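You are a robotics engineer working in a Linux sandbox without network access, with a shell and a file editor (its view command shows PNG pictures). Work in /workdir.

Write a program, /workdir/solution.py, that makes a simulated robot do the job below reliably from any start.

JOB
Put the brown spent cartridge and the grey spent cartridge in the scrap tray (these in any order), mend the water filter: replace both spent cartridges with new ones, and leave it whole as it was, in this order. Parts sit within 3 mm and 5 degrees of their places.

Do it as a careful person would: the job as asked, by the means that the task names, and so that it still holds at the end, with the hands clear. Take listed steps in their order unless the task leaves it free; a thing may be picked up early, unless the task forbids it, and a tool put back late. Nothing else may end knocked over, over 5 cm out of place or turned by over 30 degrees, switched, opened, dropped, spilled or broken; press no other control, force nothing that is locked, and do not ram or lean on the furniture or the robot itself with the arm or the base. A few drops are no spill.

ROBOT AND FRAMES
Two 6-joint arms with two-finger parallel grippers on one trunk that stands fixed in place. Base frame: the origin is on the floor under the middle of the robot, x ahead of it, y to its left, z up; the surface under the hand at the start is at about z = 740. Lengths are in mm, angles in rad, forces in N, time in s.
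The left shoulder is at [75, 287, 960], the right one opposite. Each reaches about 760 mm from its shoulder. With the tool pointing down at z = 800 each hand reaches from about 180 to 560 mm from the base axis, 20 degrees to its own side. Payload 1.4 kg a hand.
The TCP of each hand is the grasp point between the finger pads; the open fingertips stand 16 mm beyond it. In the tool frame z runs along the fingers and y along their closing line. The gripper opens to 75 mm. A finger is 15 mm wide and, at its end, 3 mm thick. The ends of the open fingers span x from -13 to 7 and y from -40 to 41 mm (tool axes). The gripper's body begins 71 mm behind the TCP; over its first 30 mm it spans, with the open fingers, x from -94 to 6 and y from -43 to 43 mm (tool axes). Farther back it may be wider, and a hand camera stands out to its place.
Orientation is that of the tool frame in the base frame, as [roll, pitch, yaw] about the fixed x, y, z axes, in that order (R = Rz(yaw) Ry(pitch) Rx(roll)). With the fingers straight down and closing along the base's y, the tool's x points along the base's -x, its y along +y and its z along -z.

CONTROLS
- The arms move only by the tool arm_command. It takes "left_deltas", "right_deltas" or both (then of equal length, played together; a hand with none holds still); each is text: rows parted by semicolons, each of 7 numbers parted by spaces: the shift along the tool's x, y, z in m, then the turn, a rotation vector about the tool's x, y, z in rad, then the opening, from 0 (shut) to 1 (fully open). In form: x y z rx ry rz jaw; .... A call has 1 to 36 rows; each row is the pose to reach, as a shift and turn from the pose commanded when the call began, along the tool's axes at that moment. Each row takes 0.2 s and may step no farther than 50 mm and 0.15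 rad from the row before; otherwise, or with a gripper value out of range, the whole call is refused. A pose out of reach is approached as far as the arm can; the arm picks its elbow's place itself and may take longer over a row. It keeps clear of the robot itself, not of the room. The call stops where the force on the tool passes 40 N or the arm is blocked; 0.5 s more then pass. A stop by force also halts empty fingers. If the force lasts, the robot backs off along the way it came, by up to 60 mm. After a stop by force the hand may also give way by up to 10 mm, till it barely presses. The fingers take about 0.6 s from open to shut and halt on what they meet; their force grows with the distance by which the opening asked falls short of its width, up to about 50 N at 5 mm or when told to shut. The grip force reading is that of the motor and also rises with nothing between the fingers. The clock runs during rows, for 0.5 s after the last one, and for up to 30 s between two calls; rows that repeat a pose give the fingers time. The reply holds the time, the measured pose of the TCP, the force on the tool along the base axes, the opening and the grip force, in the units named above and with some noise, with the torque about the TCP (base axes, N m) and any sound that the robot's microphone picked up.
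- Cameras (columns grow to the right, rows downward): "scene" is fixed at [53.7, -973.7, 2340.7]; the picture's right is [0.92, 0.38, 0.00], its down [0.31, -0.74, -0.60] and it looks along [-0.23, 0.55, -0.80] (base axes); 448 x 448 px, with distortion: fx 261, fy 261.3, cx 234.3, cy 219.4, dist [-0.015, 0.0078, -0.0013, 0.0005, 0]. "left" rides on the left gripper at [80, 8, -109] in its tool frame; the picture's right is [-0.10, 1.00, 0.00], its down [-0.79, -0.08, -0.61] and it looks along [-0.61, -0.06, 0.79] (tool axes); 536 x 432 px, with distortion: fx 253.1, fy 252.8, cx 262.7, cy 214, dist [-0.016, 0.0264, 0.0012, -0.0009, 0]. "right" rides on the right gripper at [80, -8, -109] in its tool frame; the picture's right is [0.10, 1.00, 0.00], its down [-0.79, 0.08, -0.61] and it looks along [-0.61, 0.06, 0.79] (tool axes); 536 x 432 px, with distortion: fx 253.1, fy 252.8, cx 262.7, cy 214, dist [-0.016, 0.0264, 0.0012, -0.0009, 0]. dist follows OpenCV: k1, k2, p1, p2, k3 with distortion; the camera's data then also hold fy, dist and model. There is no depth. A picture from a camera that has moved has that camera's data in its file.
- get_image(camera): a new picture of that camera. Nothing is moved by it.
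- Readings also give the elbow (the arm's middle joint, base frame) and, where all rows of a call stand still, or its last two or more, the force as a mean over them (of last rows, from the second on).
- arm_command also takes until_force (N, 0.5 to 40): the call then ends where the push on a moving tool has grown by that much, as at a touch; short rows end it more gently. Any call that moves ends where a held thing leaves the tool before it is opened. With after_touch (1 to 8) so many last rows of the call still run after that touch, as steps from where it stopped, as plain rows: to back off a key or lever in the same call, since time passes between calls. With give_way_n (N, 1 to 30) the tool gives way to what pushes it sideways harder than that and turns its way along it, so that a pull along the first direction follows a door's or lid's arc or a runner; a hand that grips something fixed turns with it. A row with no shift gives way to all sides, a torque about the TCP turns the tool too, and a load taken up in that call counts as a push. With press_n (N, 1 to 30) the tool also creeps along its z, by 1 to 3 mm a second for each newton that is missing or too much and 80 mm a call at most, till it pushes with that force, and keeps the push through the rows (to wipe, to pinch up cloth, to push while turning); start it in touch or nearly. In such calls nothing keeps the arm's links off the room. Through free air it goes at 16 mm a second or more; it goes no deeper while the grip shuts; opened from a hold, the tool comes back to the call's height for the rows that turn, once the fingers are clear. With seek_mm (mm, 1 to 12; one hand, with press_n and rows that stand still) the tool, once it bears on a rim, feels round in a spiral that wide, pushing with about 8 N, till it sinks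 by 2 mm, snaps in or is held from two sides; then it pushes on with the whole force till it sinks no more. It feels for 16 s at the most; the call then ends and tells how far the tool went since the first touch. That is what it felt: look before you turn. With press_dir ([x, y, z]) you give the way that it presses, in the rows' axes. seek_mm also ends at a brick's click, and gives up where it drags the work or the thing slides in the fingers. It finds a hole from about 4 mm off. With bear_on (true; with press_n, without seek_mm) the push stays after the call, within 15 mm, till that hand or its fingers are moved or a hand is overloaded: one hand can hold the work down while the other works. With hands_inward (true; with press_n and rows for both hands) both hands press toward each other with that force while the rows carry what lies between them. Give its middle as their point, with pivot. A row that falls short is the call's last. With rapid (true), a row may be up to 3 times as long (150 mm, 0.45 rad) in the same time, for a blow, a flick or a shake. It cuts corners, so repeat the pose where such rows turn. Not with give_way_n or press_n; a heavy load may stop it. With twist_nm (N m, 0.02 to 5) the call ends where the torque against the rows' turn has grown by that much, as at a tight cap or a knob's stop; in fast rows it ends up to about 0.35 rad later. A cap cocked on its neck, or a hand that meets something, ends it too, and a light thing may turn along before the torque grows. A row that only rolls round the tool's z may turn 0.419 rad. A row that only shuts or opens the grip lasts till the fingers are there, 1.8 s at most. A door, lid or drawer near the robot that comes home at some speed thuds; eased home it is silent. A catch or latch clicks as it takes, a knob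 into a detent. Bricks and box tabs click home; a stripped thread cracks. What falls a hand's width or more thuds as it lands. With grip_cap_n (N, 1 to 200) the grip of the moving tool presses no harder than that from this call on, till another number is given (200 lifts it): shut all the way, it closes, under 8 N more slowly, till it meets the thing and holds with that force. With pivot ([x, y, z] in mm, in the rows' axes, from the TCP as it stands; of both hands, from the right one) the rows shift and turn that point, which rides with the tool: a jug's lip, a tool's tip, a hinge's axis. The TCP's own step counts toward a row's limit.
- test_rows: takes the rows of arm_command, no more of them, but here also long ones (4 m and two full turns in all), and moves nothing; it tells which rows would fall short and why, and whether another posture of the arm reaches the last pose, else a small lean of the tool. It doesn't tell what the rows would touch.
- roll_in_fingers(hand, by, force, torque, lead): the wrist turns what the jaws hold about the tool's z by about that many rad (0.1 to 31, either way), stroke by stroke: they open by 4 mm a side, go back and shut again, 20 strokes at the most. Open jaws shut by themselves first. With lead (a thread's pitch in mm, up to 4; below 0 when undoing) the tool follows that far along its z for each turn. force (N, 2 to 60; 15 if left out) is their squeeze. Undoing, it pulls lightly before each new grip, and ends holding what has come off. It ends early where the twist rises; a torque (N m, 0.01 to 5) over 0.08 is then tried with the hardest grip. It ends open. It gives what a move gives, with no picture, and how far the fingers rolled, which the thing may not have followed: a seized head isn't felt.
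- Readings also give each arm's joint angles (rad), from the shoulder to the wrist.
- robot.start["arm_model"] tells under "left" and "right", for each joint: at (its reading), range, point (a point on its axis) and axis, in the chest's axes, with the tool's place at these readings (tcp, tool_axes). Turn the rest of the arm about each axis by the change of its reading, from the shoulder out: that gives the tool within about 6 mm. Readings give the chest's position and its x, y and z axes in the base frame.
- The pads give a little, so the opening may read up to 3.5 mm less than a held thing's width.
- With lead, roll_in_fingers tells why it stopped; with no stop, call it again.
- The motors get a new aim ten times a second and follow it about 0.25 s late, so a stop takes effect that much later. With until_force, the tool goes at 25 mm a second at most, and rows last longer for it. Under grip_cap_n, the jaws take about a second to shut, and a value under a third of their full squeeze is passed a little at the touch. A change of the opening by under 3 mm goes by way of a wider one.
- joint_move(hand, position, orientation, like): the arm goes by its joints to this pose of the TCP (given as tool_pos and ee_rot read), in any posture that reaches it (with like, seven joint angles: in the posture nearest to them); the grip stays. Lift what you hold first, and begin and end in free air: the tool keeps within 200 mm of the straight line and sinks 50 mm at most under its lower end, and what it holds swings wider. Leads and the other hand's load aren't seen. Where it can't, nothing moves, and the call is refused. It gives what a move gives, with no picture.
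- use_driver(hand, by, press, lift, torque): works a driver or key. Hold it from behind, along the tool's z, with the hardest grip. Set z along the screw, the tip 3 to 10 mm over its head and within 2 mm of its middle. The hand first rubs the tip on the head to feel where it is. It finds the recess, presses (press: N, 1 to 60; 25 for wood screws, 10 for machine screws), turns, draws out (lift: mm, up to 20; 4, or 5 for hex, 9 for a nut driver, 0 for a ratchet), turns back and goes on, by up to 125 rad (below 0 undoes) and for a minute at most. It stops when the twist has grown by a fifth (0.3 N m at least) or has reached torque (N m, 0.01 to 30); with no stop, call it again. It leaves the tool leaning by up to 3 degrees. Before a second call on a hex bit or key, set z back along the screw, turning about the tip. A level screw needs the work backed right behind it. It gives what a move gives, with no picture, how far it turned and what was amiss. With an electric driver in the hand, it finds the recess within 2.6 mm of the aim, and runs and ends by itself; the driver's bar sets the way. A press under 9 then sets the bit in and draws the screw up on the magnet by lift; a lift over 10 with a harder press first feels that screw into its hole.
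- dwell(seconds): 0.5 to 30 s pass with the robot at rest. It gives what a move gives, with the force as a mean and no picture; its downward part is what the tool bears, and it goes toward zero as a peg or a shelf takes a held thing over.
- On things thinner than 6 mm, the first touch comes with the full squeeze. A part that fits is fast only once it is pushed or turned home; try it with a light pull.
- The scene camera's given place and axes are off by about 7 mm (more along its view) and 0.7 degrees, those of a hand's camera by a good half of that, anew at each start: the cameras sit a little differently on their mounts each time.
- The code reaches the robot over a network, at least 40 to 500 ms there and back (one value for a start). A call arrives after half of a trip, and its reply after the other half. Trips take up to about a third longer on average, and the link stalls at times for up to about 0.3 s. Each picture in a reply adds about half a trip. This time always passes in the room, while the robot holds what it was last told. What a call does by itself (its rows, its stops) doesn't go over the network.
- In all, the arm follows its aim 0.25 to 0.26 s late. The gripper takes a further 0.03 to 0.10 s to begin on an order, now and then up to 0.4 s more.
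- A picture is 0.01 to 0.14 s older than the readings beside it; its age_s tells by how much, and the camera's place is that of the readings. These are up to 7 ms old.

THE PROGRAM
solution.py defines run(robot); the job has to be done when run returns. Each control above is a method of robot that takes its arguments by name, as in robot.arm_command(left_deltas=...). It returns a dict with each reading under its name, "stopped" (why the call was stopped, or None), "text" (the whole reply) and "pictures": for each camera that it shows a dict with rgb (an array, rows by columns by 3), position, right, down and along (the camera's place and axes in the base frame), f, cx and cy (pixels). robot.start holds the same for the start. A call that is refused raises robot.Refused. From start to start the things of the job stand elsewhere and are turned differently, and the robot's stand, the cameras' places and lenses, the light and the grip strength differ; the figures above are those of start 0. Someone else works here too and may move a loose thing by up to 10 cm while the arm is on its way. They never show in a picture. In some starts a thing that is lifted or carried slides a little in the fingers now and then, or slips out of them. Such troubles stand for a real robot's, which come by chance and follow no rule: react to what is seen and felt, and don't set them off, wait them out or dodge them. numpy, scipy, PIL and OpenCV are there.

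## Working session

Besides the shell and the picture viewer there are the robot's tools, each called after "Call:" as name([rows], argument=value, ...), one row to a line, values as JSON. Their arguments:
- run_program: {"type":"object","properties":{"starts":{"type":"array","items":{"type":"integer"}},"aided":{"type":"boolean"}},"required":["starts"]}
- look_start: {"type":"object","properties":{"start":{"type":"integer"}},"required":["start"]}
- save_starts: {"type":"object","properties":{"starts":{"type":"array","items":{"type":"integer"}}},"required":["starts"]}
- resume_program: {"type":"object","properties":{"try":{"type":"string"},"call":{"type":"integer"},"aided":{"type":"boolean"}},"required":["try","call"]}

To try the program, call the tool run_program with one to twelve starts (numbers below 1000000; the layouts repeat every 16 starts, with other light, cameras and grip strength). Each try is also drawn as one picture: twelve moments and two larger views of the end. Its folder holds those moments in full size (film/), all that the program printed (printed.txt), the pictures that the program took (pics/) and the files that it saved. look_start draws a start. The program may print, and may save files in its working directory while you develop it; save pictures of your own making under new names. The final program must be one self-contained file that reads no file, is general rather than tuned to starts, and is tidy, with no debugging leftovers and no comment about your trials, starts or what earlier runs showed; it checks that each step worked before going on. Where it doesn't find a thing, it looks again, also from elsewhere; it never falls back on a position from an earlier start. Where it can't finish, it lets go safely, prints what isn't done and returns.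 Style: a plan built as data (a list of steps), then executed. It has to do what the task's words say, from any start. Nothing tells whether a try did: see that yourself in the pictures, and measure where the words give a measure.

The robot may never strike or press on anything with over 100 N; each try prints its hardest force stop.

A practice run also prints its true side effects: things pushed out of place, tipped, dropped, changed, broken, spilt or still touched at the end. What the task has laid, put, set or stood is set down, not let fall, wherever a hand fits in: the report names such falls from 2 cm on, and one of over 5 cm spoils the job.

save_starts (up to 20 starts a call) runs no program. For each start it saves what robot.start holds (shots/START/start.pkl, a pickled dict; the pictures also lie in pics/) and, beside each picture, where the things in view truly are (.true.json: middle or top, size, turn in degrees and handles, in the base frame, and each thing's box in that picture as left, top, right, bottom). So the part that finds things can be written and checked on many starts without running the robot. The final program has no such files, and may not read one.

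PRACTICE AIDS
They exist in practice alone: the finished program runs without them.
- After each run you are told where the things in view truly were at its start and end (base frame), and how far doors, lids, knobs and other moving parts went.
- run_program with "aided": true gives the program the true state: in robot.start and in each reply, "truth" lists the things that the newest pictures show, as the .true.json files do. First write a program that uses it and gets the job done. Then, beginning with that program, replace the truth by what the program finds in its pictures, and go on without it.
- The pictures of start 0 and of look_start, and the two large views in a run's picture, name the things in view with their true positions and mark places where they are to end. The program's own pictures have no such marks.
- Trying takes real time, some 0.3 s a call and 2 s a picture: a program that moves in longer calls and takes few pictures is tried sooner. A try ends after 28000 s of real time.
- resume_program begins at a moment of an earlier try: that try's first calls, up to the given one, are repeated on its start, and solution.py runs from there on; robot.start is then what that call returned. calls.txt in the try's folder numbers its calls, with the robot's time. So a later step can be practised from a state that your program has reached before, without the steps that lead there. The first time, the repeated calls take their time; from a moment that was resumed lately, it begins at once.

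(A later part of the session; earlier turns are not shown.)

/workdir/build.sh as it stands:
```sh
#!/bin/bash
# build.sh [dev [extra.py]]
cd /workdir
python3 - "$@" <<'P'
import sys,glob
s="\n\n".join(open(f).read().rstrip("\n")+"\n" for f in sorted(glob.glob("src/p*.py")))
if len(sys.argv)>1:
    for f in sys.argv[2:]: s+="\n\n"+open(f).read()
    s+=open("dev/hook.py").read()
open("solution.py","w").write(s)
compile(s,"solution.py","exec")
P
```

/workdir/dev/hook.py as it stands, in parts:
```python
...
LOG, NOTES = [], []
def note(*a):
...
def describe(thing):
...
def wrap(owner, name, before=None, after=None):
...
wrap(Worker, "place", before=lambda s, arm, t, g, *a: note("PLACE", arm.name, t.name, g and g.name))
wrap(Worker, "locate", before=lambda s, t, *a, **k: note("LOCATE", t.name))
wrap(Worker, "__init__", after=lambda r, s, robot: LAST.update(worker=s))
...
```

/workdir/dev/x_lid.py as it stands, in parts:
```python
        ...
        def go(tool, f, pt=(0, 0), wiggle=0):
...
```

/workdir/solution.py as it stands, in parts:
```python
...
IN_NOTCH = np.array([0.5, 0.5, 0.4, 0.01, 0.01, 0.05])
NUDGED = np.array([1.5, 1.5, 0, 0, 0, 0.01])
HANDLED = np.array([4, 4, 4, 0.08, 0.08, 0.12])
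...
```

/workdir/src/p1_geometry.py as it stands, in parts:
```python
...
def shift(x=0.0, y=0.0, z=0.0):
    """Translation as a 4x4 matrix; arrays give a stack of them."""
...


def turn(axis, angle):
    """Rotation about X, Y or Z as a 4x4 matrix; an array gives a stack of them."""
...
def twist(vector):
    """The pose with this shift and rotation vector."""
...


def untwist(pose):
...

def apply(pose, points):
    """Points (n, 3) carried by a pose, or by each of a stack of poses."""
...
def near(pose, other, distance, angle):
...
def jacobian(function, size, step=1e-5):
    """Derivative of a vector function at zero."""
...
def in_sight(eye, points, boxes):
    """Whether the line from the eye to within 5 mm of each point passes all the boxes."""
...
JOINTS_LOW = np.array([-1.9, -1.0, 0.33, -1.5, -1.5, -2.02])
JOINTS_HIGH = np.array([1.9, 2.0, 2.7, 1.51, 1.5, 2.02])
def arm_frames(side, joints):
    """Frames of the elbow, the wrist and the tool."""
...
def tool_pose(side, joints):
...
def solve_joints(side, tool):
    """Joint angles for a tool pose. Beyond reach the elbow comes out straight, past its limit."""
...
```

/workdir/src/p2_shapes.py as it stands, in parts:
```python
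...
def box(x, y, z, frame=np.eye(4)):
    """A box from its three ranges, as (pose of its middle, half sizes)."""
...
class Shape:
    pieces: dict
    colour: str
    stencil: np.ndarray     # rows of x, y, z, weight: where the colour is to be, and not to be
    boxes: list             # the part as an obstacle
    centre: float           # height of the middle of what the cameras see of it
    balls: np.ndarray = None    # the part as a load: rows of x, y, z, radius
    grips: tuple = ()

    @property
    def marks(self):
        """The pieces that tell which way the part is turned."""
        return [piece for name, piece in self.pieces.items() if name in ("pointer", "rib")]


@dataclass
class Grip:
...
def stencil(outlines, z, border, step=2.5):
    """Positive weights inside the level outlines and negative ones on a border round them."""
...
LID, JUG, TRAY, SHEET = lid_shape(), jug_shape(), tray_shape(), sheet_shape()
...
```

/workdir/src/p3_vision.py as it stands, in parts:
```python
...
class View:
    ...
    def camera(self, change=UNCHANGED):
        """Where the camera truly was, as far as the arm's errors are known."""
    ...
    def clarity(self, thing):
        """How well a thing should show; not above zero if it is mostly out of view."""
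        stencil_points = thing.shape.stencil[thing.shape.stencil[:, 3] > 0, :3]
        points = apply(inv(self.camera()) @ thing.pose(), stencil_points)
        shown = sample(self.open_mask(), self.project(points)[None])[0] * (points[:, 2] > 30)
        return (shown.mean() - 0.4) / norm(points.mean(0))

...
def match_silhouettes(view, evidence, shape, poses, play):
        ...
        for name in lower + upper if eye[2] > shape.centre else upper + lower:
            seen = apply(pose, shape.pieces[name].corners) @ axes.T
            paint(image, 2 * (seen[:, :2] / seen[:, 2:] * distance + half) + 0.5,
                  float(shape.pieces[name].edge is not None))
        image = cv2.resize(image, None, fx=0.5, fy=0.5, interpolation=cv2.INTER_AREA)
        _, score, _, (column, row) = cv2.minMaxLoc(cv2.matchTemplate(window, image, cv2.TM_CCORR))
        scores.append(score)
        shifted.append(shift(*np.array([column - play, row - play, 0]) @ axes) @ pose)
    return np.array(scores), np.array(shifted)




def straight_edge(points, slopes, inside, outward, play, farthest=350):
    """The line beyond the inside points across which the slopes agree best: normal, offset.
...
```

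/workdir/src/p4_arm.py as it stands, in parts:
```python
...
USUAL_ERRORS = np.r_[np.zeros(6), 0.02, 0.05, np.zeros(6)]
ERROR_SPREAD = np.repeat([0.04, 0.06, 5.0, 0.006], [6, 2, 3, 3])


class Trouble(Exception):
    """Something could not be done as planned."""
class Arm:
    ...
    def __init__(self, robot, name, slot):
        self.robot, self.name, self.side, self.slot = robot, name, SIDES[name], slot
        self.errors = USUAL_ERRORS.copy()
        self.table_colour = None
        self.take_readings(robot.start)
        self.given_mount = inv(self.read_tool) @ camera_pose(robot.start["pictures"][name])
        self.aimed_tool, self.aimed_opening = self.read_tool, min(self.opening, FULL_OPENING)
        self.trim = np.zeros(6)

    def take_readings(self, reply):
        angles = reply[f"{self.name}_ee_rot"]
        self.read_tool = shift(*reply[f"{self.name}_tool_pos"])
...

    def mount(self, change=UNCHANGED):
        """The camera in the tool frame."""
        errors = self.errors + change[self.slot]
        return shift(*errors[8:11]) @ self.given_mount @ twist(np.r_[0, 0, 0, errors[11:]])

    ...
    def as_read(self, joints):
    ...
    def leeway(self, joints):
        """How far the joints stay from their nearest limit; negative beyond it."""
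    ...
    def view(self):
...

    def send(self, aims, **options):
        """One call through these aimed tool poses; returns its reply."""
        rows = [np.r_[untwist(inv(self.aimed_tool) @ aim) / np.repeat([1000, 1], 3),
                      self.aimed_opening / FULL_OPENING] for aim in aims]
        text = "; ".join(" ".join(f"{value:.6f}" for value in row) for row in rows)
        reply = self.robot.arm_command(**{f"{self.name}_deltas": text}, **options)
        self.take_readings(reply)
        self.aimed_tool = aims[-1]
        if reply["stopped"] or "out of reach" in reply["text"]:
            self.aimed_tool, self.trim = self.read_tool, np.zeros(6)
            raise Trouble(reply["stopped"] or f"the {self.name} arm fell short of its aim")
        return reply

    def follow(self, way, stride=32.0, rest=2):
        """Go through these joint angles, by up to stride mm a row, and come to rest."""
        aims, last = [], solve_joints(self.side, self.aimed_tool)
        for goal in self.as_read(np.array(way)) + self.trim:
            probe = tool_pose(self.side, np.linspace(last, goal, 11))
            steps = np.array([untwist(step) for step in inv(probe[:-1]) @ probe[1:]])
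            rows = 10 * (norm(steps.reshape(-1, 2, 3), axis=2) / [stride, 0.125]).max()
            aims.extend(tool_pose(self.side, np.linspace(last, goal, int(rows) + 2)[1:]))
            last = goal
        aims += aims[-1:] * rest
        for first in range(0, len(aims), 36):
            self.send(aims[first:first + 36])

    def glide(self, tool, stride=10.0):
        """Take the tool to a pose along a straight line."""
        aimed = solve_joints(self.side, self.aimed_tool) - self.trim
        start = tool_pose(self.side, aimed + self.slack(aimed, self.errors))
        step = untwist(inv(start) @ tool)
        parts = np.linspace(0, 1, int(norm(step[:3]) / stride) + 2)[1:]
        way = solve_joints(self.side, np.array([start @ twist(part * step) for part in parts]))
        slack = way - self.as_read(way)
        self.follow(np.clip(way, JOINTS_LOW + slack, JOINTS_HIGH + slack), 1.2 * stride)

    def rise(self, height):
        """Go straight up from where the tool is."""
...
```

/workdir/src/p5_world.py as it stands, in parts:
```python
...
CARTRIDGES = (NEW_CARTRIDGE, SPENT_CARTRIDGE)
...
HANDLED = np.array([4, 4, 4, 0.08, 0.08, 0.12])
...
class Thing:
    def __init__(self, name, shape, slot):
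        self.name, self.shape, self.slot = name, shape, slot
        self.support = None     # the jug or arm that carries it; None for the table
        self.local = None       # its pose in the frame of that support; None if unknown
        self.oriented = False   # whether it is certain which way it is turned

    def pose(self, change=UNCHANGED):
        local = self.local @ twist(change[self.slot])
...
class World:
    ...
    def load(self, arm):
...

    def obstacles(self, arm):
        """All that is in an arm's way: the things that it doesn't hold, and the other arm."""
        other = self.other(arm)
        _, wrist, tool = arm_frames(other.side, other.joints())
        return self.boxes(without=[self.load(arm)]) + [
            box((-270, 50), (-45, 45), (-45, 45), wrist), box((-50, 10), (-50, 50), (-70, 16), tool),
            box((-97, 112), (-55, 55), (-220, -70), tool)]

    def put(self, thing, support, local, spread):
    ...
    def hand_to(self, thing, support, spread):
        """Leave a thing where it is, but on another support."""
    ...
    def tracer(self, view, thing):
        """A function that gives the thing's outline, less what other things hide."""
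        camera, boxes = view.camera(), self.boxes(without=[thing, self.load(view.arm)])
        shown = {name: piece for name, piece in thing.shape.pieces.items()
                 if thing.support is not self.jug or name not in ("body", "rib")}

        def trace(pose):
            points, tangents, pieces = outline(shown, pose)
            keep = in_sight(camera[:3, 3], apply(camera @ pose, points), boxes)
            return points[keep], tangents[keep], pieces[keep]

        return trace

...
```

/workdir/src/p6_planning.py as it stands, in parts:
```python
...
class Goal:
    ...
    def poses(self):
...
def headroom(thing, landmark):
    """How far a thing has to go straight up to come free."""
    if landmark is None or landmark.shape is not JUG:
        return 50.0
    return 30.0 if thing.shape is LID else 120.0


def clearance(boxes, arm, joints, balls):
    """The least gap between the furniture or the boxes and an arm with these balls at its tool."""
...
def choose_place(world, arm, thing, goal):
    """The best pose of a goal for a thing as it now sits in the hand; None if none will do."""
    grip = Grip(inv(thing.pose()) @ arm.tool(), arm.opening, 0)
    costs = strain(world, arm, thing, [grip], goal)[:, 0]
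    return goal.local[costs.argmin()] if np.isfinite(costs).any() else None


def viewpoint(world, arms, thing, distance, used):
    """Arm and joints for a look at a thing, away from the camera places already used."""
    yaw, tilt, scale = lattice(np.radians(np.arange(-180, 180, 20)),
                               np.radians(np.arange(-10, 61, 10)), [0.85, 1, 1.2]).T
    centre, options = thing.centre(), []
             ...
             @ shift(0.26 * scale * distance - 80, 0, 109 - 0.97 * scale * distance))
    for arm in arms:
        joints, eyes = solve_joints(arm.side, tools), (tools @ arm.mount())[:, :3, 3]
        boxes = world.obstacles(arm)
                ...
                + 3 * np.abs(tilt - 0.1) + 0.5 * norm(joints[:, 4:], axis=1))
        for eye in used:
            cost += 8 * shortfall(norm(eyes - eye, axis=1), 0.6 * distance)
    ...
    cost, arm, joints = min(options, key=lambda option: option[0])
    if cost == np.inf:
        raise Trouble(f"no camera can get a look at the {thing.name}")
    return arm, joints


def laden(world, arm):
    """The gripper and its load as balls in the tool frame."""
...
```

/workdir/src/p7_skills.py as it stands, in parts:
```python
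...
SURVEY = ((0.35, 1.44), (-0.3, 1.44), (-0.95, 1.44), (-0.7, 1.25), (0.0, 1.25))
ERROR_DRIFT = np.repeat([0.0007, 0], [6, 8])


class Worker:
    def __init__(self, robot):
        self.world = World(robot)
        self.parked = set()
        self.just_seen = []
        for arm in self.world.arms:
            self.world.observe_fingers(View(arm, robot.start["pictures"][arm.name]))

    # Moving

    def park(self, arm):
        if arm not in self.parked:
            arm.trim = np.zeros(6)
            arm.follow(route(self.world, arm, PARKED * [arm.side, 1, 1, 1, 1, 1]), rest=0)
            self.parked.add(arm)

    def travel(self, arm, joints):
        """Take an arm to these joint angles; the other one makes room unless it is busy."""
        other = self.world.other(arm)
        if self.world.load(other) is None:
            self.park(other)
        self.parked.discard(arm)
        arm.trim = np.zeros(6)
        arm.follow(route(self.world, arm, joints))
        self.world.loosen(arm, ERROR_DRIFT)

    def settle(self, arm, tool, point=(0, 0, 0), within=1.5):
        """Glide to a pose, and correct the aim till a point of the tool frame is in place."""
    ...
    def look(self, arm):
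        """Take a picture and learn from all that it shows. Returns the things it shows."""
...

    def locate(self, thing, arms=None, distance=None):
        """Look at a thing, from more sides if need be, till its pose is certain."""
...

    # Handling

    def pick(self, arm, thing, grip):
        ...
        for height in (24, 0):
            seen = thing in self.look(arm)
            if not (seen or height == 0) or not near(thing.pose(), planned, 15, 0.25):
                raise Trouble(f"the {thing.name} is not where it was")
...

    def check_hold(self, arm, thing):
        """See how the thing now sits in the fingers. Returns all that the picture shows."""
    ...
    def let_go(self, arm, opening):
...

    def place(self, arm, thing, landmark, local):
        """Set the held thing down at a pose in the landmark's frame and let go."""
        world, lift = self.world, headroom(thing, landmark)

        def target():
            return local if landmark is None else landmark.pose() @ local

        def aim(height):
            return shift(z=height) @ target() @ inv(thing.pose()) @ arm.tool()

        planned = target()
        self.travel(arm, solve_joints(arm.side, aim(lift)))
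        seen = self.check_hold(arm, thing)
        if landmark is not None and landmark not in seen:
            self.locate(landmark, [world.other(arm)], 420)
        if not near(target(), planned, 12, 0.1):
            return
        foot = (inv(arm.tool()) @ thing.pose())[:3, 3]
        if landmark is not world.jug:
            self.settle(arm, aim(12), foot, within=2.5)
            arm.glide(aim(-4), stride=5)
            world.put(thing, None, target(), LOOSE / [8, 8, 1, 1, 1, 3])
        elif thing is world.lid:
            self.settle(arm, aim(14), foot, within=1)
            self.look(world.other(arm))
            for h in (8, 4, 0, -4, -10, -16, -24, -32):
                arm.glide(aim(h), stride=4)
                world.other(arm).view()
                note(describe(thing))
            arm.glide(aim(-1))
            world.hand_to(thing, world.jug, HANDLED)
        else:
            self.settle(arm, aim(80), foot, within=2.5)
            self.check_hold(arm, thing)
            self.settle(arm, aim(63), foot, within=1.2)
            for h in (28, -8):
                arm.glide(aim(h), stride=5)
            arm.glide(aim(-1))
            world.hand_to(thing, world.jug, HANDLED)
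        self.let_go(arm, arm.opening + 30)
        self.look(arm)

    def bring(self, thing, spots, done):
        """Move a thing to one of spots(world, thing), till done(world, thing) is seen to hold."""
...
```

```bash
cd /workdir; grep -h HEARD runs/01[23]_*/notes.txt | sort | uniq -c | sort -rn | head -20; python3 - <<'E'
import re
def sub(f,a,b,n=1):
    s=open(f).read(); assert s.count(a)>=1,(f,a); open(f,'w').write(s.replace(a,b,n))
open('dev/ed.py','w').write('''def sub(f,a,b,n=1):
    f='/workdir/'+f
    s=open(f).read(); assert s.count(a)==n,(f,s.count(a),a); open(f,'w').write(s.replace(a,b))
def between(f,a,b,new):
    f='/workdir/'+f
    s=open(f).read(); i=s.index(a); j=s.index(b,i) if b else len(s); open(f,'w').write(s[:i]+new+s[j:])
P1,P2,P3,P4,P5,P6,P7,P8=['src/'+n+'.py' for n in 'p1_geometry p2_shapes p3_vision p4_arm p5_world p6_planning p7_skills p8_plan'.split()]
''')
E
cd dev; python3 - <<'E'
from ed import *
sub(P4,'''ERROR_SPREAD = np.repeat([0.04, 0.06, 5.0, 0.006], [6, 2, 3, 3])
''','''ERROR_SPREAD = np.repeat([0.04, 0.06, 5.0, 0.006], [6, 2, 3, 3])
JOINT_STIFFNESS = np.repeat([80e3, 10e3], 3)    # N mm a rad
''')
sub(P4,'''        self.trim = np.zeros(6)

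    def take_readings''','''        self.trim = np.zeros(6)
        self.heard = ""

    def take_readings''')
sub(P4,'''    def send(self, aims, **options):
        """One call through these aimed tool poses; returns its reply."""''','''    def send(self, aims):
        """One call through these aimed tool poses."""''')
sub(P4,'''text}, **options)
        self.take_readings(reply)
        self.aimed_tool = aims[-1]
''','''text})
        self.take_readings(reply)
        self.aimed_tool = aims[-1]
        self.heard += reply.get("heard") or ""
''')
sub(P4,'''fell short of its aim")
        return reply
''','''fell short of its aim")
''')
sub(P4,'''        for goal in self.as_read(np.array(way)) + self.trim:
''','''        for goal in np.clip(self.as_read(np.array(way)) + self.trim, JOINTS_LOW, JOINTS_HIGH):
''')
sub(P4,'''        way = solve_joints(self.side, np.array([start @ twist(part * step) for part in parts]))
        slack = way - self.as_read(way)
        self.follow(np.clip(way, JOINTS_LOW + slack, JOINTS_HIGH + slack), 1.2 * stride)
''','''        way = np.array([start @ twist(part * step) for part in parts])
        self.follow(solve_joints(self.side, way), 1.2 * stride)

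    def press(self, tool, force, point, wiggle=0.0):
        """Bear with a force at a point of the tool frame, turning to and fro by the wiggle.

        The aim lies beyond the pose by as much as the soft joints give under that force.
        """
        way, middle = [], shift(*(tool @ np.r_[point, 1])[:3])
        for angle in wiggle * np.array([0, 1, -1, 1, -1, 0]) if wiggle else [0]:
            joints = solve_joints(self.side, middle @ turn(Z, angle) @ inv(middle) @ tool)
            levers = jacobian(lambda step: tool_pose(self.side, joints + step) @ np.r_[point, 1], 6)
            way += [joints + force @ levers[:3] / JOINT_STIFFNESS] * 2
        self.follow(way, 12)
''')
sub(P5,'''    def obstacles(self, arm):
        """All that is in an arm's way: the things that it doesn't hold, and the other arm."""
        other = self.other(arm)
        _, wrist, tool = arm_frames(other.side, other.joints())
        return self.boxes(without=[self.load(arm)]) + [
            box((-270, 50), (-45, 45), (-45, 45), wrist), box((-50, 10), (-50, 50), (-70, 16), tool),
            box((-97, 112), (-55, 55), (-220, -70), tool)]
''','''    def obstacles(self, arm, without=()):
        """All that is in an arm's way: the things that it doesn't hold, and the other arm."""
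        return self.boxes(without=[self.load(arm), *without]) + self.other(arm).boxes()
''')
sub(P4,'''    def mount(self, change''','''    def boxes(self):
        _, wrist, tool = arm_frames(self.side, self.joints())
        return [box((-270, 50), (-45, 45), (-45, 45), wrist),
                box((-50, 10), (-50, 50), (-70, 16), tool),
                box((-97, 112), (-55, 55), (-220, -70), tool)]

    def mount(self, change''')
sub(P5,'''        camera, boxes = view.camera(), self.boxes(without=[thing, self.load(view.arm)])
''','''        camera, boxes = view.camera(), self.boxes(without=[thing, self.load(view.arm)])
        if self.load(self.other(view.arm)):
            boxes += self.other(view.arm).boxes()
''')
sub(P5,'''        self.oriented = False   # whether it is certain which way it is turned
''','''        self.oriented = False   # whether it is certain which way it is turned
        self.clicked = False    # whether it was heard to click home
''')
sub(P6,'''    return 30.0 if thing.shape is LID else 120.0''','''    return 45.0 if thing.shape is LID else 120.0''')
between(P6,'''    for arm in arms:
        joints, eyes''','''        for eye in used''','''    points = apply(thing.pose(), thing.shape.face)
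    points = points[np.random.default_rng(0).choice(len(points), 16)]
    for arm in arms:
        joints, eyes = solve_joints(arm.side, tools), (tools @ arm.mount())[:, :3, 3]
        boxes = world.obstacles(arm, without=[thing])
        hidden = 1 - np.mean([in_sight(point, eyes, boxes) for point in points], axis=0)
        able = ((arm.leeway(joints) > 0.02) & (hidden < 0.8)
                & (clearance(world.obstacles(arm), arm, joints, laden(world, arm)) > 40))
        cost = (norm(joints - arm.joints(), axis=1) + 3 * np.abs(scale - 1) + 12 * hidden
                + 3 * np.abs(tilt - 0.1) + 0.5 * norm(joints[:, 4:], axis=1))
''')
sub(P6,'''    if cost == np.inf:
        raise Trouble(f"no camera can get a look at the {thing.name}")
    return arm, joints
''','''    return (arm, joints) if cost < np.inf else None
''')
sub(P6,'''"""Arm and joints for a look at a thing, away from the camera places already used."""''','''"""Arm and joints for a look at a thing, away from the camera places already used, or None."""''')
sub(P2,'''    @property
    def marks(self):''','''    @property
    def face(self):
        """Points all over what the cameras see of the part."""
        return self.stencil[self.stencil[:, 3] > 0, :3]

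    @property
    def marks(self):''')
sub(P3,'''        stencil_points = thing.shape.stencil[thing.shape.stencil[:, 3] > 0, :3]
        points = apply(inv(self.camera()) @ thing.pose(), stencil_points)
''','''        points = apply(inv(self.camera()) @ thing.pose(), thing.shape.face)
''')
sub(P3,'''shifted)




def straight''','''shifted)


def straight''')
sub(P7,'''ERROR_DRIFT = np.repeat([0.0007, 0], [6, 8])
''','''ERROR_DRIFT = np.repeat([0.0007, 0], [6, 8])


@dataclass
class Stroke:
    """One move in working a part into its seat; all in the seat's axes."""
    offset: tuple = (0, 0, 0)
    dip: tuple = (0, 0)         # of the part's x and y axes
    force: tuple = (0, 0, 0)
    at: tuple = (0, 0, 0)       # the point of the part that bears
    wiggle: float = 0.0

    def pose(self, side):
        return (shift(*np.multiply(self.offset, [1, side, 1])) @ turn(Y, self.dip[0])
                @ turn(X, -side * self.dip[1]))


# The lid fits more closely than the arm can aim. So one corner is dipped into the jug and slid
# into the jug's corner; the walls then guide the lid as it is laid flat and pressed.
LID_POISED = Stroke((-5, -4, 20), (0.05, 0.07))
LID_STROKES = (
    Stroke((-5, -4, 7), (0.05, 0.07), (0, 0, -3), (100, 45, 0)),
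    Stroke((-5, 0, 7), (0.05, 0.07), (0, 4, -3), (100, 45, 0)),
    Stroke((-5, 0, 5), (0.05, 0), (0, 3.5, -5), (100, 0, 0)),
    Stroke((0, 0, 5), (0.05, 0), (6, 0, -5), (100, 0, 0)),
    Stroke(force=(6, 0, -8), at=(10, 0, 0), wiggle=0.04),
    Stroke(force=(0, 0, -17), at=(10, 0, 0)),
)
''')
between(P7,'    def locate(self','    # Handling','''    def locate(self, thing):
        """Look at a thing with a free hand, from more sides if need be, till it is certain."""
        world, used = self.world, []
        arms = [arm for arm in world.arms if world.load(arm) is None]
        distance = 230 if thing.shape in CARTRIDGES else 300 if len(arms) == 2 else 400
        for scale in (1, 1, 1.4, 1, 1.7, 1):
            choice = viewpoint(world, arms, thing, scale * distance, used)
            if choice is not None:
                self.travel(*choice)
                used.append(choice[0].pose()[:3, 3])
                if thing in self.look(choice[0]) and thing.oriented:
                    return
            for arm in set(world.arms) - set(arms):
                self.park(arm)
        raise Trouble(f"the {thing.name} is not where it was")

''')
sub(P7,'''            seen = thing in self.look(arm)
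''','''            seen = {thing, thing.base} & set(self.look(arm))
''')
between(P7,'    def place(self','    def bring(','''    def place(self, arm, thing, landmark, local):
        """Set the held thing down at a pose in the landmark's frame and let go."""
        world, above = self.world, shift(z=headroom(thing, landmark))
        planned = target = local if landmark is None else landmark.pose() @ local
        self.travel(arm, solve_joints(arm.side, above @ planned @ thing.grip()))
        if landmark not in self.check_hold(arm, thing) + [None]:
            self.locate(landmark)
        if landmark is not None:
            target = landmark.pose() @ local
        if not near(target, planned, 12, 0.1):
            raise Trouble(f"the {landmark.name} has moved")
        if arm in self.parked:
            self.travel(arm, solve_joints(arm.side, above @ target @ thing.grip()))
        if landmark is not world.jug:
            self.carry(thing, shift(z=12) @ target, within=2.5)
            arm.glide(shift(z=-4) @ target @ thing.grip(), stride=5)
            world.put(thing, None, target, SET_DOWN)
        else:
            (self.click_on if thing is world.lid else self.insert)(arm, thing, local)
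            arm.glide(shift(z=-1) @ arm.tool())
            world.hand_to(thing, world.jug, HANDLED)
        self.let_go(arm, arm.opening + 30)
        self.look(arm)

    def carry(self, thing, pose, within):
        self.settle(thing.support, pose @ thing.grip(), inv(thing.grip())[:3, 3], within)

    def stroke(self, thing, seat, stroke, side=1):
        seat, mirror = self.world.jug.pose() @ seat, np.array([1, side, 1])
        thing.support.press(seat @ stroke.pose(side) @ thing.grip(),
                            seat[:3, :3] @ (mirror * stroke.force),
                            apply(inv(thing.grip()), mirror * [stroke.at])[0], stroke.wiggle)

    def insert(self, arm, cartridge, socket):
        """Lower a cartridge into a socket, its rib into the notch, and press it home."""
        jug = self.world.jug
        self.carry(cartridge, jug.pose() @ socket @ shift(z=80), within=2.5)
        self.check_hold(arm, cartridge)
        self.carry(cartridge, jug.pose() @ socket @ shift(z=63), within=1.2)
        for height in (28, -6):
            arm.glide(jug.pose() @ socket @ shift(z=height) @ cartridge.grip(), stride=5)
        for wiggle in (0.08, 0.2, None):
            height = (inv(jug.pose() @ socket) @ cartridge.pose())[2, 3]
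            note("height", height)
            if height < 7:
                return self.stroke(cartridge, socket, Stroke(force=(0, 0, -16)))
            if wiggle:
                self.stroke(cartridge, socket, Stroke((0, 0, height), force=(0, 0, -4), wiggle=wiggle))
        arm.rise(80 - height)
        raise Trouble(f"the {cartridge.name} did not go in")

    def click_on(self, arm, lid, seat):
        """Work the lid into the jug and press till it clicks; each try at the other corner."""
        self.corner, arm.heard = -self.corner, ""
        self.carry(lid, self.world.jug.pose() @ seat @ LID_POISED.pose(self.corner), within=1.5)
        for stroke in LID_STROKES:
            self.stroke(lid, seat, stroke, self.corner)
        lid.clicked = "snap" in arm.heard or "click" in arm.heard
        if not lid.clicked:
            arm.rise(30)
            raise Trouble("the lid did not click")

''')
sub(P7,'''        self.just_seen = []
        for arm in self.world.arms:''','''        self.just_seen = []
        self.corner = 1
        for arm in self.world.arms:''')
sub(P5,'''    @property
    def base(self):''','''    def grip(self):
        """The tool that holds the thing, in the thing's frame."""
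        return inv(self.pose()) @ self.support.tool()

    @property
    def base(self):''')
sub(P6,"Grip(inv(thing.pose()) @ arm.tool(), arm.opening, 0)","Grip(thing.grip(), arm.opening, 0)")
sub('dev/hook.py','wrap(Worker, "locate"','''def _stroked(r, s, thing, seat, *a, **k):
    arm = thing.support; t = arm.robot.get_image(camera=arm.name).get("truth") if globals().get("STROKE_PICS") else None
    d = untwist(inv(s.world.jug.pose() @ seat) @ thing.pose())
    note("    stroke", d[:3], np.degrees(d[3:]), "F", np.array(LOG[-2 if t else -1][2].get(arm.name + "_mean force", 0)), describe(thing) if t else "")
wrap(Worker, "stroke", after=_stroked)
wrap(Worker, "locate"''')
E
cd ..; ./build.sh dev
```

```text
      2 [36]   HEARD pop STOPPED None
      1 [40]   HEARD pop STOPPED None
      1 [39]   HEARD pop STOPPED None
```

Call:
run_program(starts=[17,18,19,20,21,22], aided=true)

```text
start 17: the program ran to its end; ended at 73 s after 42 calls; force stops 0; side effects: wf lid is still touched; picture: runs/026_start17/film.png
truly, at the start (base frame, mm): spent cartridge middle [451.0, 85.0, 828.0], turned -131.0 degrees; scrap tray top [718.0, 46.0, 744.0], turned -135.0 degrees; spent cartridge middle [393.0, 17.0, 828.0], turned -131.0 degrees; filter jug middle [416.0, 40.0, 811.0], turned -131.0 degrees; new cartridge middle [482.0, -89.0, 783.0], turned -77.0 degrees; new cartridge middle [446.0, -238.0, 783.0], turned 112.0 degrees; jug lid middle [432.0, 59.0, 894.0], turned -131.0 degrees
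truly, at the end (base frame, mm): spent cartridge middle [451.0, 85.0, 828.0], turned -131.0 degrees; scrap tray top [718.0, 46.0, 744.0], turned -135.0 degrees; spent cartridge middle [393.0, 17.0, 828.0], turned -131.0 degrees; filter jug middle [416.0, 40.0, 811.0], turned -131.0 degrees; new cartridge middle [482.0, -89.0, 783.0], turned -77.0 degrees; new cartridge middle [446.0, -238.0, 783.0], turned 112.0 degrees; jug lid middle [270.0, -325.0, 759.0], turned 90.0 degrees; leaflet middle [679.0, -306.0, 873.0], turned -133.0 degrees
NameError: name 'SET_DOWN' is not defined

start 18: the program ran to its end; ended at 72 s after 44 calls; force stops 0; side effects: wf lid is still touched; picture: runs/026_start18/film.png
truly, at the start (base frame, mm): scrap tray top [308.0, 293.0, 744.0], turned -45.0 degrees; spent cartridge middle [454.0, 0.0, 828.0], turned -37.0 degrees; filter jug middle [429.0, 22.0, 811.0], turned -37.0 degrees; new cartridge middle [476.0, 187.0, 783.0], turned 168.0 degrees; new cartridge middle [633.0, -109.0, 783.0], turned 23.0 degrees; jug lid middle [409.0, 37.0, 894.0], turned -37.0 degrees; scrap tray middle [308.0, 293.0, 755.0], turned -45.0 degrees
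truly, at the end (base frame, mm): spent cartridge middle [381.0, 54.0, 828.0], turned -37.0 degrees; scrap tray top [308.0, 293.0, 744.0], turned -45.0 degrees; spent cartridge middle [453.0, 0.0, 828.0], turned -37.0 degrees; filter jug middle [429.0, 22.0, 811.0], turned -37.0 degrees; new cartridge middle [476.0, 187.0, 783.0], turned 168.0 degrees; new cartridge middle [633.0, -109.0, 783.0], turned 23.0 degrees; jug lid middle [653.0, -329.0, 762.0], turned -45.0 degrees; scrap tray middle [308.0, 293.0, 755.0], turned -45.0 degrees
NameError: name 'SET_DOWN' is not defined

start 19: the program ran to its end; ended at 81 s after 44 calls; force stops 0; side effects: wf lid is still touched; picture: runs/026_start19/film.png
truly, at the start (base frame, mm): spent cartridge middle [427.0, -24.0, 828.0], turned -40.0 degrees; scrap tray top [449.0, 223.0, 744.0], turned -45.0 degrees; filter jug middle [473.0, -58.0, 811.0], turned -40.0 degrees; new cartridge middle [698.0, -92.0, 783.0], turned 38.0 degrees; new cartridge middle [539.0, 74.0, 783.0], turned -100.0 degrees; jug lid middle [454.0, -42.0, 894.0], turned -40.0 degrees; scrap tray middle [449.0, 223.0, 755.0], turned -45.0 degrees
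truly, at the end (base frame, mm): spent cartridge middle [427.0, -24.0, 828.0], turned -40.0 degrees; scrap tray top [449.0, 223.0, 744.0], turned -45.0 degrees; spent cartridge middle [496.0, -82.0, 828.0], turned -40.0 degrees; filter jug middle [473.0, -58.0, 811.0], turned -40.0 degrees; new cartridge middle [698.0, -92.0, 783.0], turned 38.0 degrees; new cartridge middle [539.0, 74.0, 783.0], turned -100.0 degrees; jug lid middle [335.0, 401.0, 758.0], turned 46.0 degrees; scrap tray middle [449.0, 223.0, 755.0], turned -45.0 degrees; leaflet middle [752.0, 242.0, 873.0], turned -46.0 degrees
NameError: name 'SET_DOWN' is not defined

start 20: the program ran to its end; ended at 80 s after 42 calls; force stops 0; side effects: wf lid is still touched; picture: runs/026_start20/film.png
truly, at the start (base frame, mm): spent cartridge middle [380.0, -61.0, 828.0], turned -24.0 degrees; scrap tray top [308.0, 293.0, 744.0], turned -45.0 degrees; spent cartridge middle [462.0, -98.0, 828.0], turned -24.0 degrees; filter jug middle [433.0, -82.0, 811.0], turned -24.0 degrees; new cartridge middle [487.0, 143.0, 783.0], turned -40.0 degrees; new cartridge middle [644.0, -58.0, 783.0], turned 55.0 degrees; jug lid middle [411.0, -72.0, 894.0], turned -24.0 degrees; scrap tray middle [308.0, 293.0, 755.0], turned -45.0 degrees; leaflet middle [701.0, 168.0, 873.0], turned -41.0 degrees
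truly, at the end (base frame, mm): spent cartridge middle [380.0, -61.0, 828.0], turned -24.0 degrees; scrap tray top [308.0, 293.0, 744.0], turned -45.0 degrees; spent cartridge middle [462.0, -98.0, 828.0], turned -24.0 degrees; filter jug middle [433.0, -82.0, 811.0], turned -24.0 degrees; new cartridge middle [487.0, 143.0, 783.0], turned -40.0 degrees; new cartridge middle [644.0, -58.0, 783.0], turned 55.0 degrees; jug lid middle [680.0, -243.0, 760.0], turned 21.0 degrees; scrap tray middle [308.0, 293.0, 755.0], turned -45.0 degrees; leaflet middle [701.0, 168.0, 873.0], turned -41.0 degrees
NameError: name 'SET_DOWN' is not defined

start 21: the program ran to its end; ended at 82 s after 45 calls; force stops 0; side effects: wf lid is still touched; picture: runs/026_start21/film.png
truly, at the start (base frame, mm): spent cartridge middle [414.0, -17.0, 828.0], turned -49.0 degrees; scrap tray top [378.0, 223.0, 744.0], turned -45.0 degrees; spent cartridge middle [473.0, -84.0, 828.0], turned -49.0 degrees; filter jug middle [453.0, -57.0, 811.0], turned -49.0 degrees; new cartridge middle [512.0, 116.0, 783.0], turned 103.0 degrees; new cartridge middle [673.0, -160.0, 783.0], turned -29.0 degrees; jug lid middle [437.0, -39.0, 894.0], turned -49.0 degrees; scrap tray middle [378.0, 223.0, 755.0], turned -45.0 degrees; leaflet middle [657.0, 284.0, 873.0], turned -52.0 degrees
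truly, at the end (base frame, mm): spent cartridge middle [414.0, -17.0, 828.0], turned -49.0 degrees; scrap tray top [378.0, 223.0, 744.0], turned -45.0 degrees; spent cartridge middle [473.0, -84.0, 828.0], turned -49.0 degrees; filter jug middle [453.0, -57.0, 811.0], turned -49.0 degrees; new cartridge middle [512.0, 116.0, 783.0], turned 103.0 degrees; new cartridge middle [673.0, -160.0, 783.0], turned -29.0 degrees; jug lid middle [312.0, 455.0, 759.0], turned 46.0 degrees; scrap tray middle [378.0, 223.0, 755.0], turned -45.0 degrees; leaflet middle [657.0, 284.0, 873.0], turned -52.0 degrees
NameError: name 'SET_DOWN' is not defined

start 22: the program ran to its end; ended at 87 s after 42 calls; force stops 0; side effects: wf lid is still touched; picture: runs/026_start22/film.png
truly, at the start (base frame, mm): spent cartridge middle [489.0, -160.0, 828.0], turned -40.0 degrees; scrap tray top [378.0, 223.0, 744.0], turned -45.0 degrees; filter jug middle [534.0, -194.0, 811.0], turned -40.0 degrees; new cartridge middle [579.0, -35.0, 783.0], turned 130.0 degrees; new cartridge middle [473.0, 53.0, 783.0], turned 51.0 degrees; jug lid middle [515.0, -178.0, 894.0], turned -40.0 degrees; scrap tray middle [378.0, 223.0, 755.0], turned -45.0 degrees
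truly, at the end (base frame, mm): spent cartridge middle [489.0, -160.0, 828.0], turned -40.0 degrees; scrap tray top [378.0, 223.0, 744.0], turned -45.0 degrees; spent cartridge middle [558.0, -217.0, 828.0], turned -40.0 degrees; filter jug middle [534.0, -194.0, 811.0], turned -40.0 degrees; new cartridge middle [579.0, -35.0, 783.0], turned 130.0 degrees; new cartridge middle [473.0, 53.0, 783.0], turned 51.0 degrees; jug lid middle [322.0, 4.0, 760.0], turned -44.0 degrees; scrap tray middle [378.0, 223.0, 755.0], turned -45.0 degrees
NameError: name 'SET_DOWN' is not defined
```

```bash
cd /workdir; ls runs/026_start17 runs/026_start17/film | head -30; cd dev; python3 - <<'E'
from ed import *
sub(P5,'''NUDGED = ''','''SET_DOWN = np.array([4, 4, 0.7, 0.004, 0.004, 0.1])
NUDGED = ''')
sub('build.sh','''compile(s,"solution.py","exec")
''','''import dis,builtins,types
code=compile(s,"solution.py","exec"); g={"__name__":"__main__"}; exec(code,g)
def walk(c):
    for i in dis.get_instructions(c):
        if i.opname=="LOAD_GLOBAL" and i.argval not in g and not hasattr(builtins,i.argval): print("UNDEFINED",i.argval,c.co_name)
    for k in c.co_consts:
        if isinstance(k,types.CodeType): walk(k)
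walk(code)
''')
E
cd ..; ./build.sh dev; du -sh runs; df -h . | tail -1
```

```text
runs/026_start17:
calls.txt
film
film.png
log.pkl
notes.txt
pics
printed.txt
solution.py

runs/026_start17/film:
00_0s.png
01_5s.png
02_12s.png
03_17s.png
04_23s.png
05_31s.png
06_47s.png
07_53s.png
08_60s.png
09_67s.png
10_73s.png
11_73s.png
1.3G	runs
/dev/vda        252G  2.7G   79G   4% /
```

Call:
run_program(starts=[17], aided=true)

```text
start 17: the program ran to its end; ended at 135 s after 77 calls; force stops 0; side effects: none; picture: runs/027_start17/film.png
truly, at the start (base frame, mm): spent cartridge middle [451.0, 85.0, 828.0], turned -131.0 degrees; scrap tray top [718.0, 46.0, 744.0], turned -135.0 degrees; spent cartridge middle [393.0, 17.0, 828.0], turned -131.0 degrees; filter jug middle [416.0, 40.0, 811.0], turned -131.0 degrees; new cartridge middle [482.0, -89.0, 783.0], turned -77.0 degrees; new cartridge middle [446.0, -238.0, 783.0], turned 112.0 degrees; jug lid middle [432.0, 59.0, 894.0], turned -131.0 degrees
truly, at the end (base frame, mm): spent cartridge middle [683.0, 80.0, 787.0], turned -136.0 degrees; scrap tray top [718.0, 46.0, 744.0], turned -135.0 degrees; spent cartridge middle [393.0, 17.0, 828.0], turned -131.0 degrees; filter jug middle [416.0, 40.0, 811.0], turned -131.0 degrees; new cartridge middle [482.0, -89.0, 783.0], turned -77.0 degrees; new cartridge middle [446.0, -238.0, 783.0], turned 112.0 degrees; jug lid middle [271.0, -324.0, 758.0], turned 90.0 degrees; scrap tray middle [718.0, 46.0, 755.0], turned -135.0 degrees; leaflet middle [679.0, -306.0, 873.0], turned -133.0 degrees
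no hand can take the rear spent cartridge there
no hand can take the rear spent cartridge there
no hand can take the rear spent cartridge there
no hand can take the rear spent cartridge there
no hand can take the rear spent cartridge there
no hand can take the rear spent cartridge there
no hand can take the rear spent cartridge there
no hand can take the rear spent cartridge there
<run_path>.Trouble: gave up
```

```bash
cd /workdir; cat n.sh; cat dev/replay.py; ./n.sh 027_start17 44 80 | grep -v glide | cut -c1-150 | head -70
```

```text
#!/bin/bash
# n.sh run from to [grep pattern]
awk -v a=$2 -v b=$3 '{i=substr($1,2)+0; if(i>=a&&i<=b)print}' /workdir/runs/$1/notes.txt | sed 's/  */ /g; s/\[ /[/g; s/ \]/]/g' | grep -E "${4:-.}" | cut -c1-170
"""replay a logged try offline: from replay import *; G=build(); rb=Replay('010_start1')"""
import glob,pickle,sys,numpy as np,cv2
def build(*extra,echo=True):
    G={'REPLAY':True,'ECHO':echo,'__name__':'__main__'}
    for f in sorted(glob.glob('/workdir/src/p*.py'))+list(extra)+['/workdir/dev/hook.py']:
        exec(compile(open(f).read(),f,'exec'),G)
    return G
class End(BaseException): pass
class Replay:
    class Refused(Exception): pass
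    def __init__(s,run,stop=None):
        s.log=pickle.load(open(glob.glob(f'/workdir/runs/{run}/log.pkl')[0],'rb'));s.start=s.log[0][2];s.i=0;s.stop=stop or len(s.log)-1
    def __getattr__(s,name):
        def call(**k):
            s.i+=1
            if s.i>s.stop: raise End()
            if s.log[s.i][0]!=name: print('DIVERGED',s.i,name);raise End()
            return s.log[s.i][2]
        return call
def draw(G,world,view,k=1,things=None):
    im=cv2.resize(view.rgb.astype(np.uint8)[...,::-1],None,fx=k,fy=k,interpolation=cv2.INTER_CUBIC)
    for t in things or world.known():
        P=np.linalg.inv(view.camera())@t.pose();p=world.tracer(view,t)(P)[0]
        for u in view.project(G['apply'](P,p)): cv2.circle(im,tuple(((u+.5)*k*4-2).astype(int)),3,(0,255,0),-1,shift=2)
    return np.ascontiguousarray(im[::-1,::-1])
def mont(a,cols,f='/workdir/dev/m.png'):
    a=list(a)
    while len(a)%cols: a.append(a[0]*0)
    cv2.imwrite(f,np.vstack([np.hstack(a[i:i+cols]) for i in range(0,len(a),cols)]))
def plan(G,world,views):
    M=G['MAP_POINTS'];a=[];
    for v in views:
        m=(v.from_above(v.open_mask(),740)>.99)&G['in_sight'](v.camera()[:3,3],M+[0,0,745],world.boxes()+G['TRUNK']);c=np.dstack([v.from_above(c,740) for c in cv2.split(v.rgb)[::-1]]);c[~m]=np.nan;a.append(c)
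    import warnings;warnings.simplefilter('ignore')
    im=np.nan_to_num(np.nanmedian(a,0)).astype(np.uint8)
    im[abs(G['distance_to'](world.boxes()+G['TRUNK'],M+[0,0,765]))<3]=(0,0,255)
    if world.table_edges is not None: im[abs(world.inland(M[...,:2]))<3]=(0,255,0)
    return np.ascontiguousarray(im[::-1,::-1])
[49] see r 222/275 d180 x1 o1 lid [276. -324.9 758.7] 90.2 lean 0.0 | err [5. -0.9 0.7] 0.2 tilt 0
[49] LOCATE front spent cartridge
[52] see l 473/479 d334 x1 o1 jug [420.5 39.9 812.2] -130.7 lean 0.2 | err [4.5 -0.1 1.2] 0.3 tilt 0
[52] see l 35/38 d483 x0 o1 tray [717.8 45.3 754.2] -135.5 lean 0.3 | err [-0.2 -0.7 -0.8] -0.5 tilt 0
[52] see l 75/82 d291 x0 o0 front spent [455.2 85.2 829.1] -130.7 lean 0.1 | err [4.2 0.2 1.1] 0.3 tilt 0
[52] see l 85/91 d296 x1 o0 rear spent [396.4 16.9 829.3] -130.7 lean 0.1 | err [3.4 -0.1 1.3] 0.3 tilt 0
[52] see l 84/89 d493 x0 o0 first new c [446.4 -243.5 783.] 0.0 lean 0.0 | err [0.4 -5.5 -0.] -112.0 tilt 0
[52] see l NO second new [485.4 -93.6 782.8] 0.0 lean 0.0 | err [3.4 -4.6 -0.2] 77.0 tilt 0
[54] see l 308/331 d338 x4 o1 jug [420.4 39.3 812.2] -130.6 lean 0.2 | err [4.4 -0.7 1.2] 0.4 tilt 0
[54] see l 66/75 d283 x1 o1 front spent [455.3 84.4 829.1] -130.7 lean 0.2 | err [4.3 -0.6 1.1] 0.3 tilt 0
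[54] see l 65/70 d331 x1 o1 rear spent [396.6 16.1 829.3] -131.3 lean 0.2 | err [3.6 -0.9 1.3] -0.3 tilt 0
[54] see l 34/34 d427 x3 o0 second new [486.5 -94.2 782.7] 0.0 lean 0.0 | err [4.5 -5.2 -0.3] 77.0 tilt 0
[54] best_hold 8.2 left 144
[54] PICK left front spent cartridge w32 tilt 60 head -90 t=94.8
[57] see l 402/520 d220 x3 o1 jug [419.7 39.5 812.1] -130.7 lean 0.3 | err [3.7 -0.5 1.1] 0.3 tilt 0
[57] see l NO tray [717.6 45.2 754.1] -135.5 lean 0.3 | err [-0.4 -0.8 -0.9] -0.5 tilt 0
[57] see l NO front spent [454.7 84.7 829.] -130.7 lean 0.2 | err [3.7 -0.3 1.] 0.3 tilt 0
[57] see l NO rear spent [395.9 16.5 829.3] -131.3 lean 0.2 | err [2.9 -0.5 1.3] -0.3 tilt 0
[57] see l NO first new c [446. -243.3 783.] 0.0 lean 0.0 | err [-0. -5.3 -0.] -112.0 tilt 0
[57] see l NO second new [486.4 -93.7 782.7] 0.0 lean 0.0 | err [4.4 -4.7 -0.3] 77.0 tilt 0
[59] see l NO jug [419.7 39.5 812.1] -130.7 lean 0.3 | err [3.7 -0.5 1.1] 0.3 tilt 0
[59] see l NO tray [717.6 45.2 754.1] -135.5 lean 0.3 | err [-0.4 -0.8 -0.9] -0.5 tilt 0
[59] see l NO front spent [454.7 84.7 829.] -130.7 lean 0.2 | err [3.7 -0.3 1.] 0.3 tilt 0
[59] see l NO rear spent [395.9 16.5 829.3] -131.3 lean 0.2 | err [2.9 -0.5 1.3] -0.3 tilt 0
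[59] see l NO first new c [446. -243.3 783.] 0.0 lean 0.0 | err [-0. -5.3 -0.] -112.0 tilt 0
[59] see l NO second new [486.4 -93.7 782.7] 0.0 lean 0.0 | err [4.4 -4.7 -0.3] 77.0 tilt 0
[64] see l 184/197 d276 x2 o1 jug [420.8 38.4 812.1] -130.6 lean 0.2 | err [4.8 -1.6 1.1] 0.4 tilt 0
[64] see l 34/34 d457 x0 o1 tray [717.7 44.9 754.2] -135.5 lean 0.3 | err [-0.3 -1.1 -0.8] -0.5 tilt 0
[64] see l 127/143 d162 x1 o1 front spent [452.1 85.8 937.6] -130.6 lean 3.5 | err [6.1 -1.2 0.6] -0.6 tilt 2
[64] see l NO first new c [446. -243.5 783.] 0.0 lean 0.0 | err [-0. -5.5 -0.] -112.0 tilt 0
[64] see l NO second new [486.5 -93.8 782.7] 0.0 lean 0.0 | err [4.5 -4.8 -0.3] 77.0 tilt 0
[64] PLACE left front spent cartridge tray
[66] see l 95/98 d231 x5 o1 tray [718.8 44.6 753.8] -135.5 lean 0.2 | err [0.8 -1.4 -1.2] -0.5 tilt 0
[66] see l 126/143 d162 x0 o1 front spent [677. 77.3 828.7] -135.2 lean 2.7 | err [5. -2.7 -0.3] -0.2 tilt 1
[75] see l 94/98 d221 x1 o1 tray [719. 44.4 753.8] -135.5 lean 0.2 | err [1. -1.6 -1.2] -0.5 tilt 0
[75] see l 105/115 d182 x1 o1 front spent [687.1 76.2 786.1] -135.5 lean 0.2 | err [4.1 -3.8 -0.9] 0.5 tilt 0
[75] LOCATE rear spent cartridge
[77] see l 500/522 d337 x1 o1 jug [420.1 38. 812.1] -130.7 lean 0.2 | err [4.1 -2. 1.1] 0.3 tilt 0
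[77] see l 154/179 d521 x5 o1 lid [274.4 -326. 758.6] 90.1 lean 0.1 | err [3.4 -2. 0.6] 0.1 tilt 0
[77] see l 53/57 d506 x1 o1 tray [719.2 45.9 753.7] -135.4 lean 0.2 | err [1.2 -0.1 -1.3] -0.4 tilt 0
[77] see l 38/42 d480 x0 o1 front spent [687.4 77.5 786.1] -135.5 lean 0.2 | err [4.4 -2.5 -0.9] 0.5 tilt 0
[77] see l 77/83 d288 x1 o1 rear spent [396.4 15.9 829.2] -131.2 lean 0.2 | err [3.4 -1.1 1.2] -0.2 tilt 0
[77] see l NO first new c [446.8 -243.3 783.] 0.0 lean 0.0 | err [0.8 -5.3 0.] -112.0 tilt 0
[77] see l NO second new [486.8 -93.7 782.7] 0.0 lean 0.0 | err [4.8 -4.7 -0.3] 77.0 tilt 0
[77] best_hold inf None 72
[77] best_hold inf None 0
[77] TROUBLE no hand can take the rear spent cartridge there
[77] best_hold inf None 72
[77] best_hold inf None 0
[77] TROUBLE no hand can take the rear spent cartridge there
[77] best_hold inf None 72
[77] best_hold inf None 0
[77] TROUBLE no hand can take the rear spent cartridge there
[77] best_hold inf None 72
[77] best_hold inf None 0
[77] TROUBLE no hand can take the rear spent cartridge there
[77] best_hold inf None 72
[77] best_hold inf None 0
[77] TROUBLE no hand can take the rear spent cartridge there
[77] best_hold inf None 72
[77] best_hold inf None 0
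[77] TROUBLE no hand can take the rear spent cartridge there
[77] best_hold inf None 72
[77] best_hold inf None 0
[77] TROUBLE no hand can take the rear spent cartridge there
[77] best_hold inf None 72
[77] best_hold inf None 0
[77] TROUBLE no hand can take the rear spent cartridge there
[77] TROUBLE gave up
[77] Traceback (most recent call last):
```

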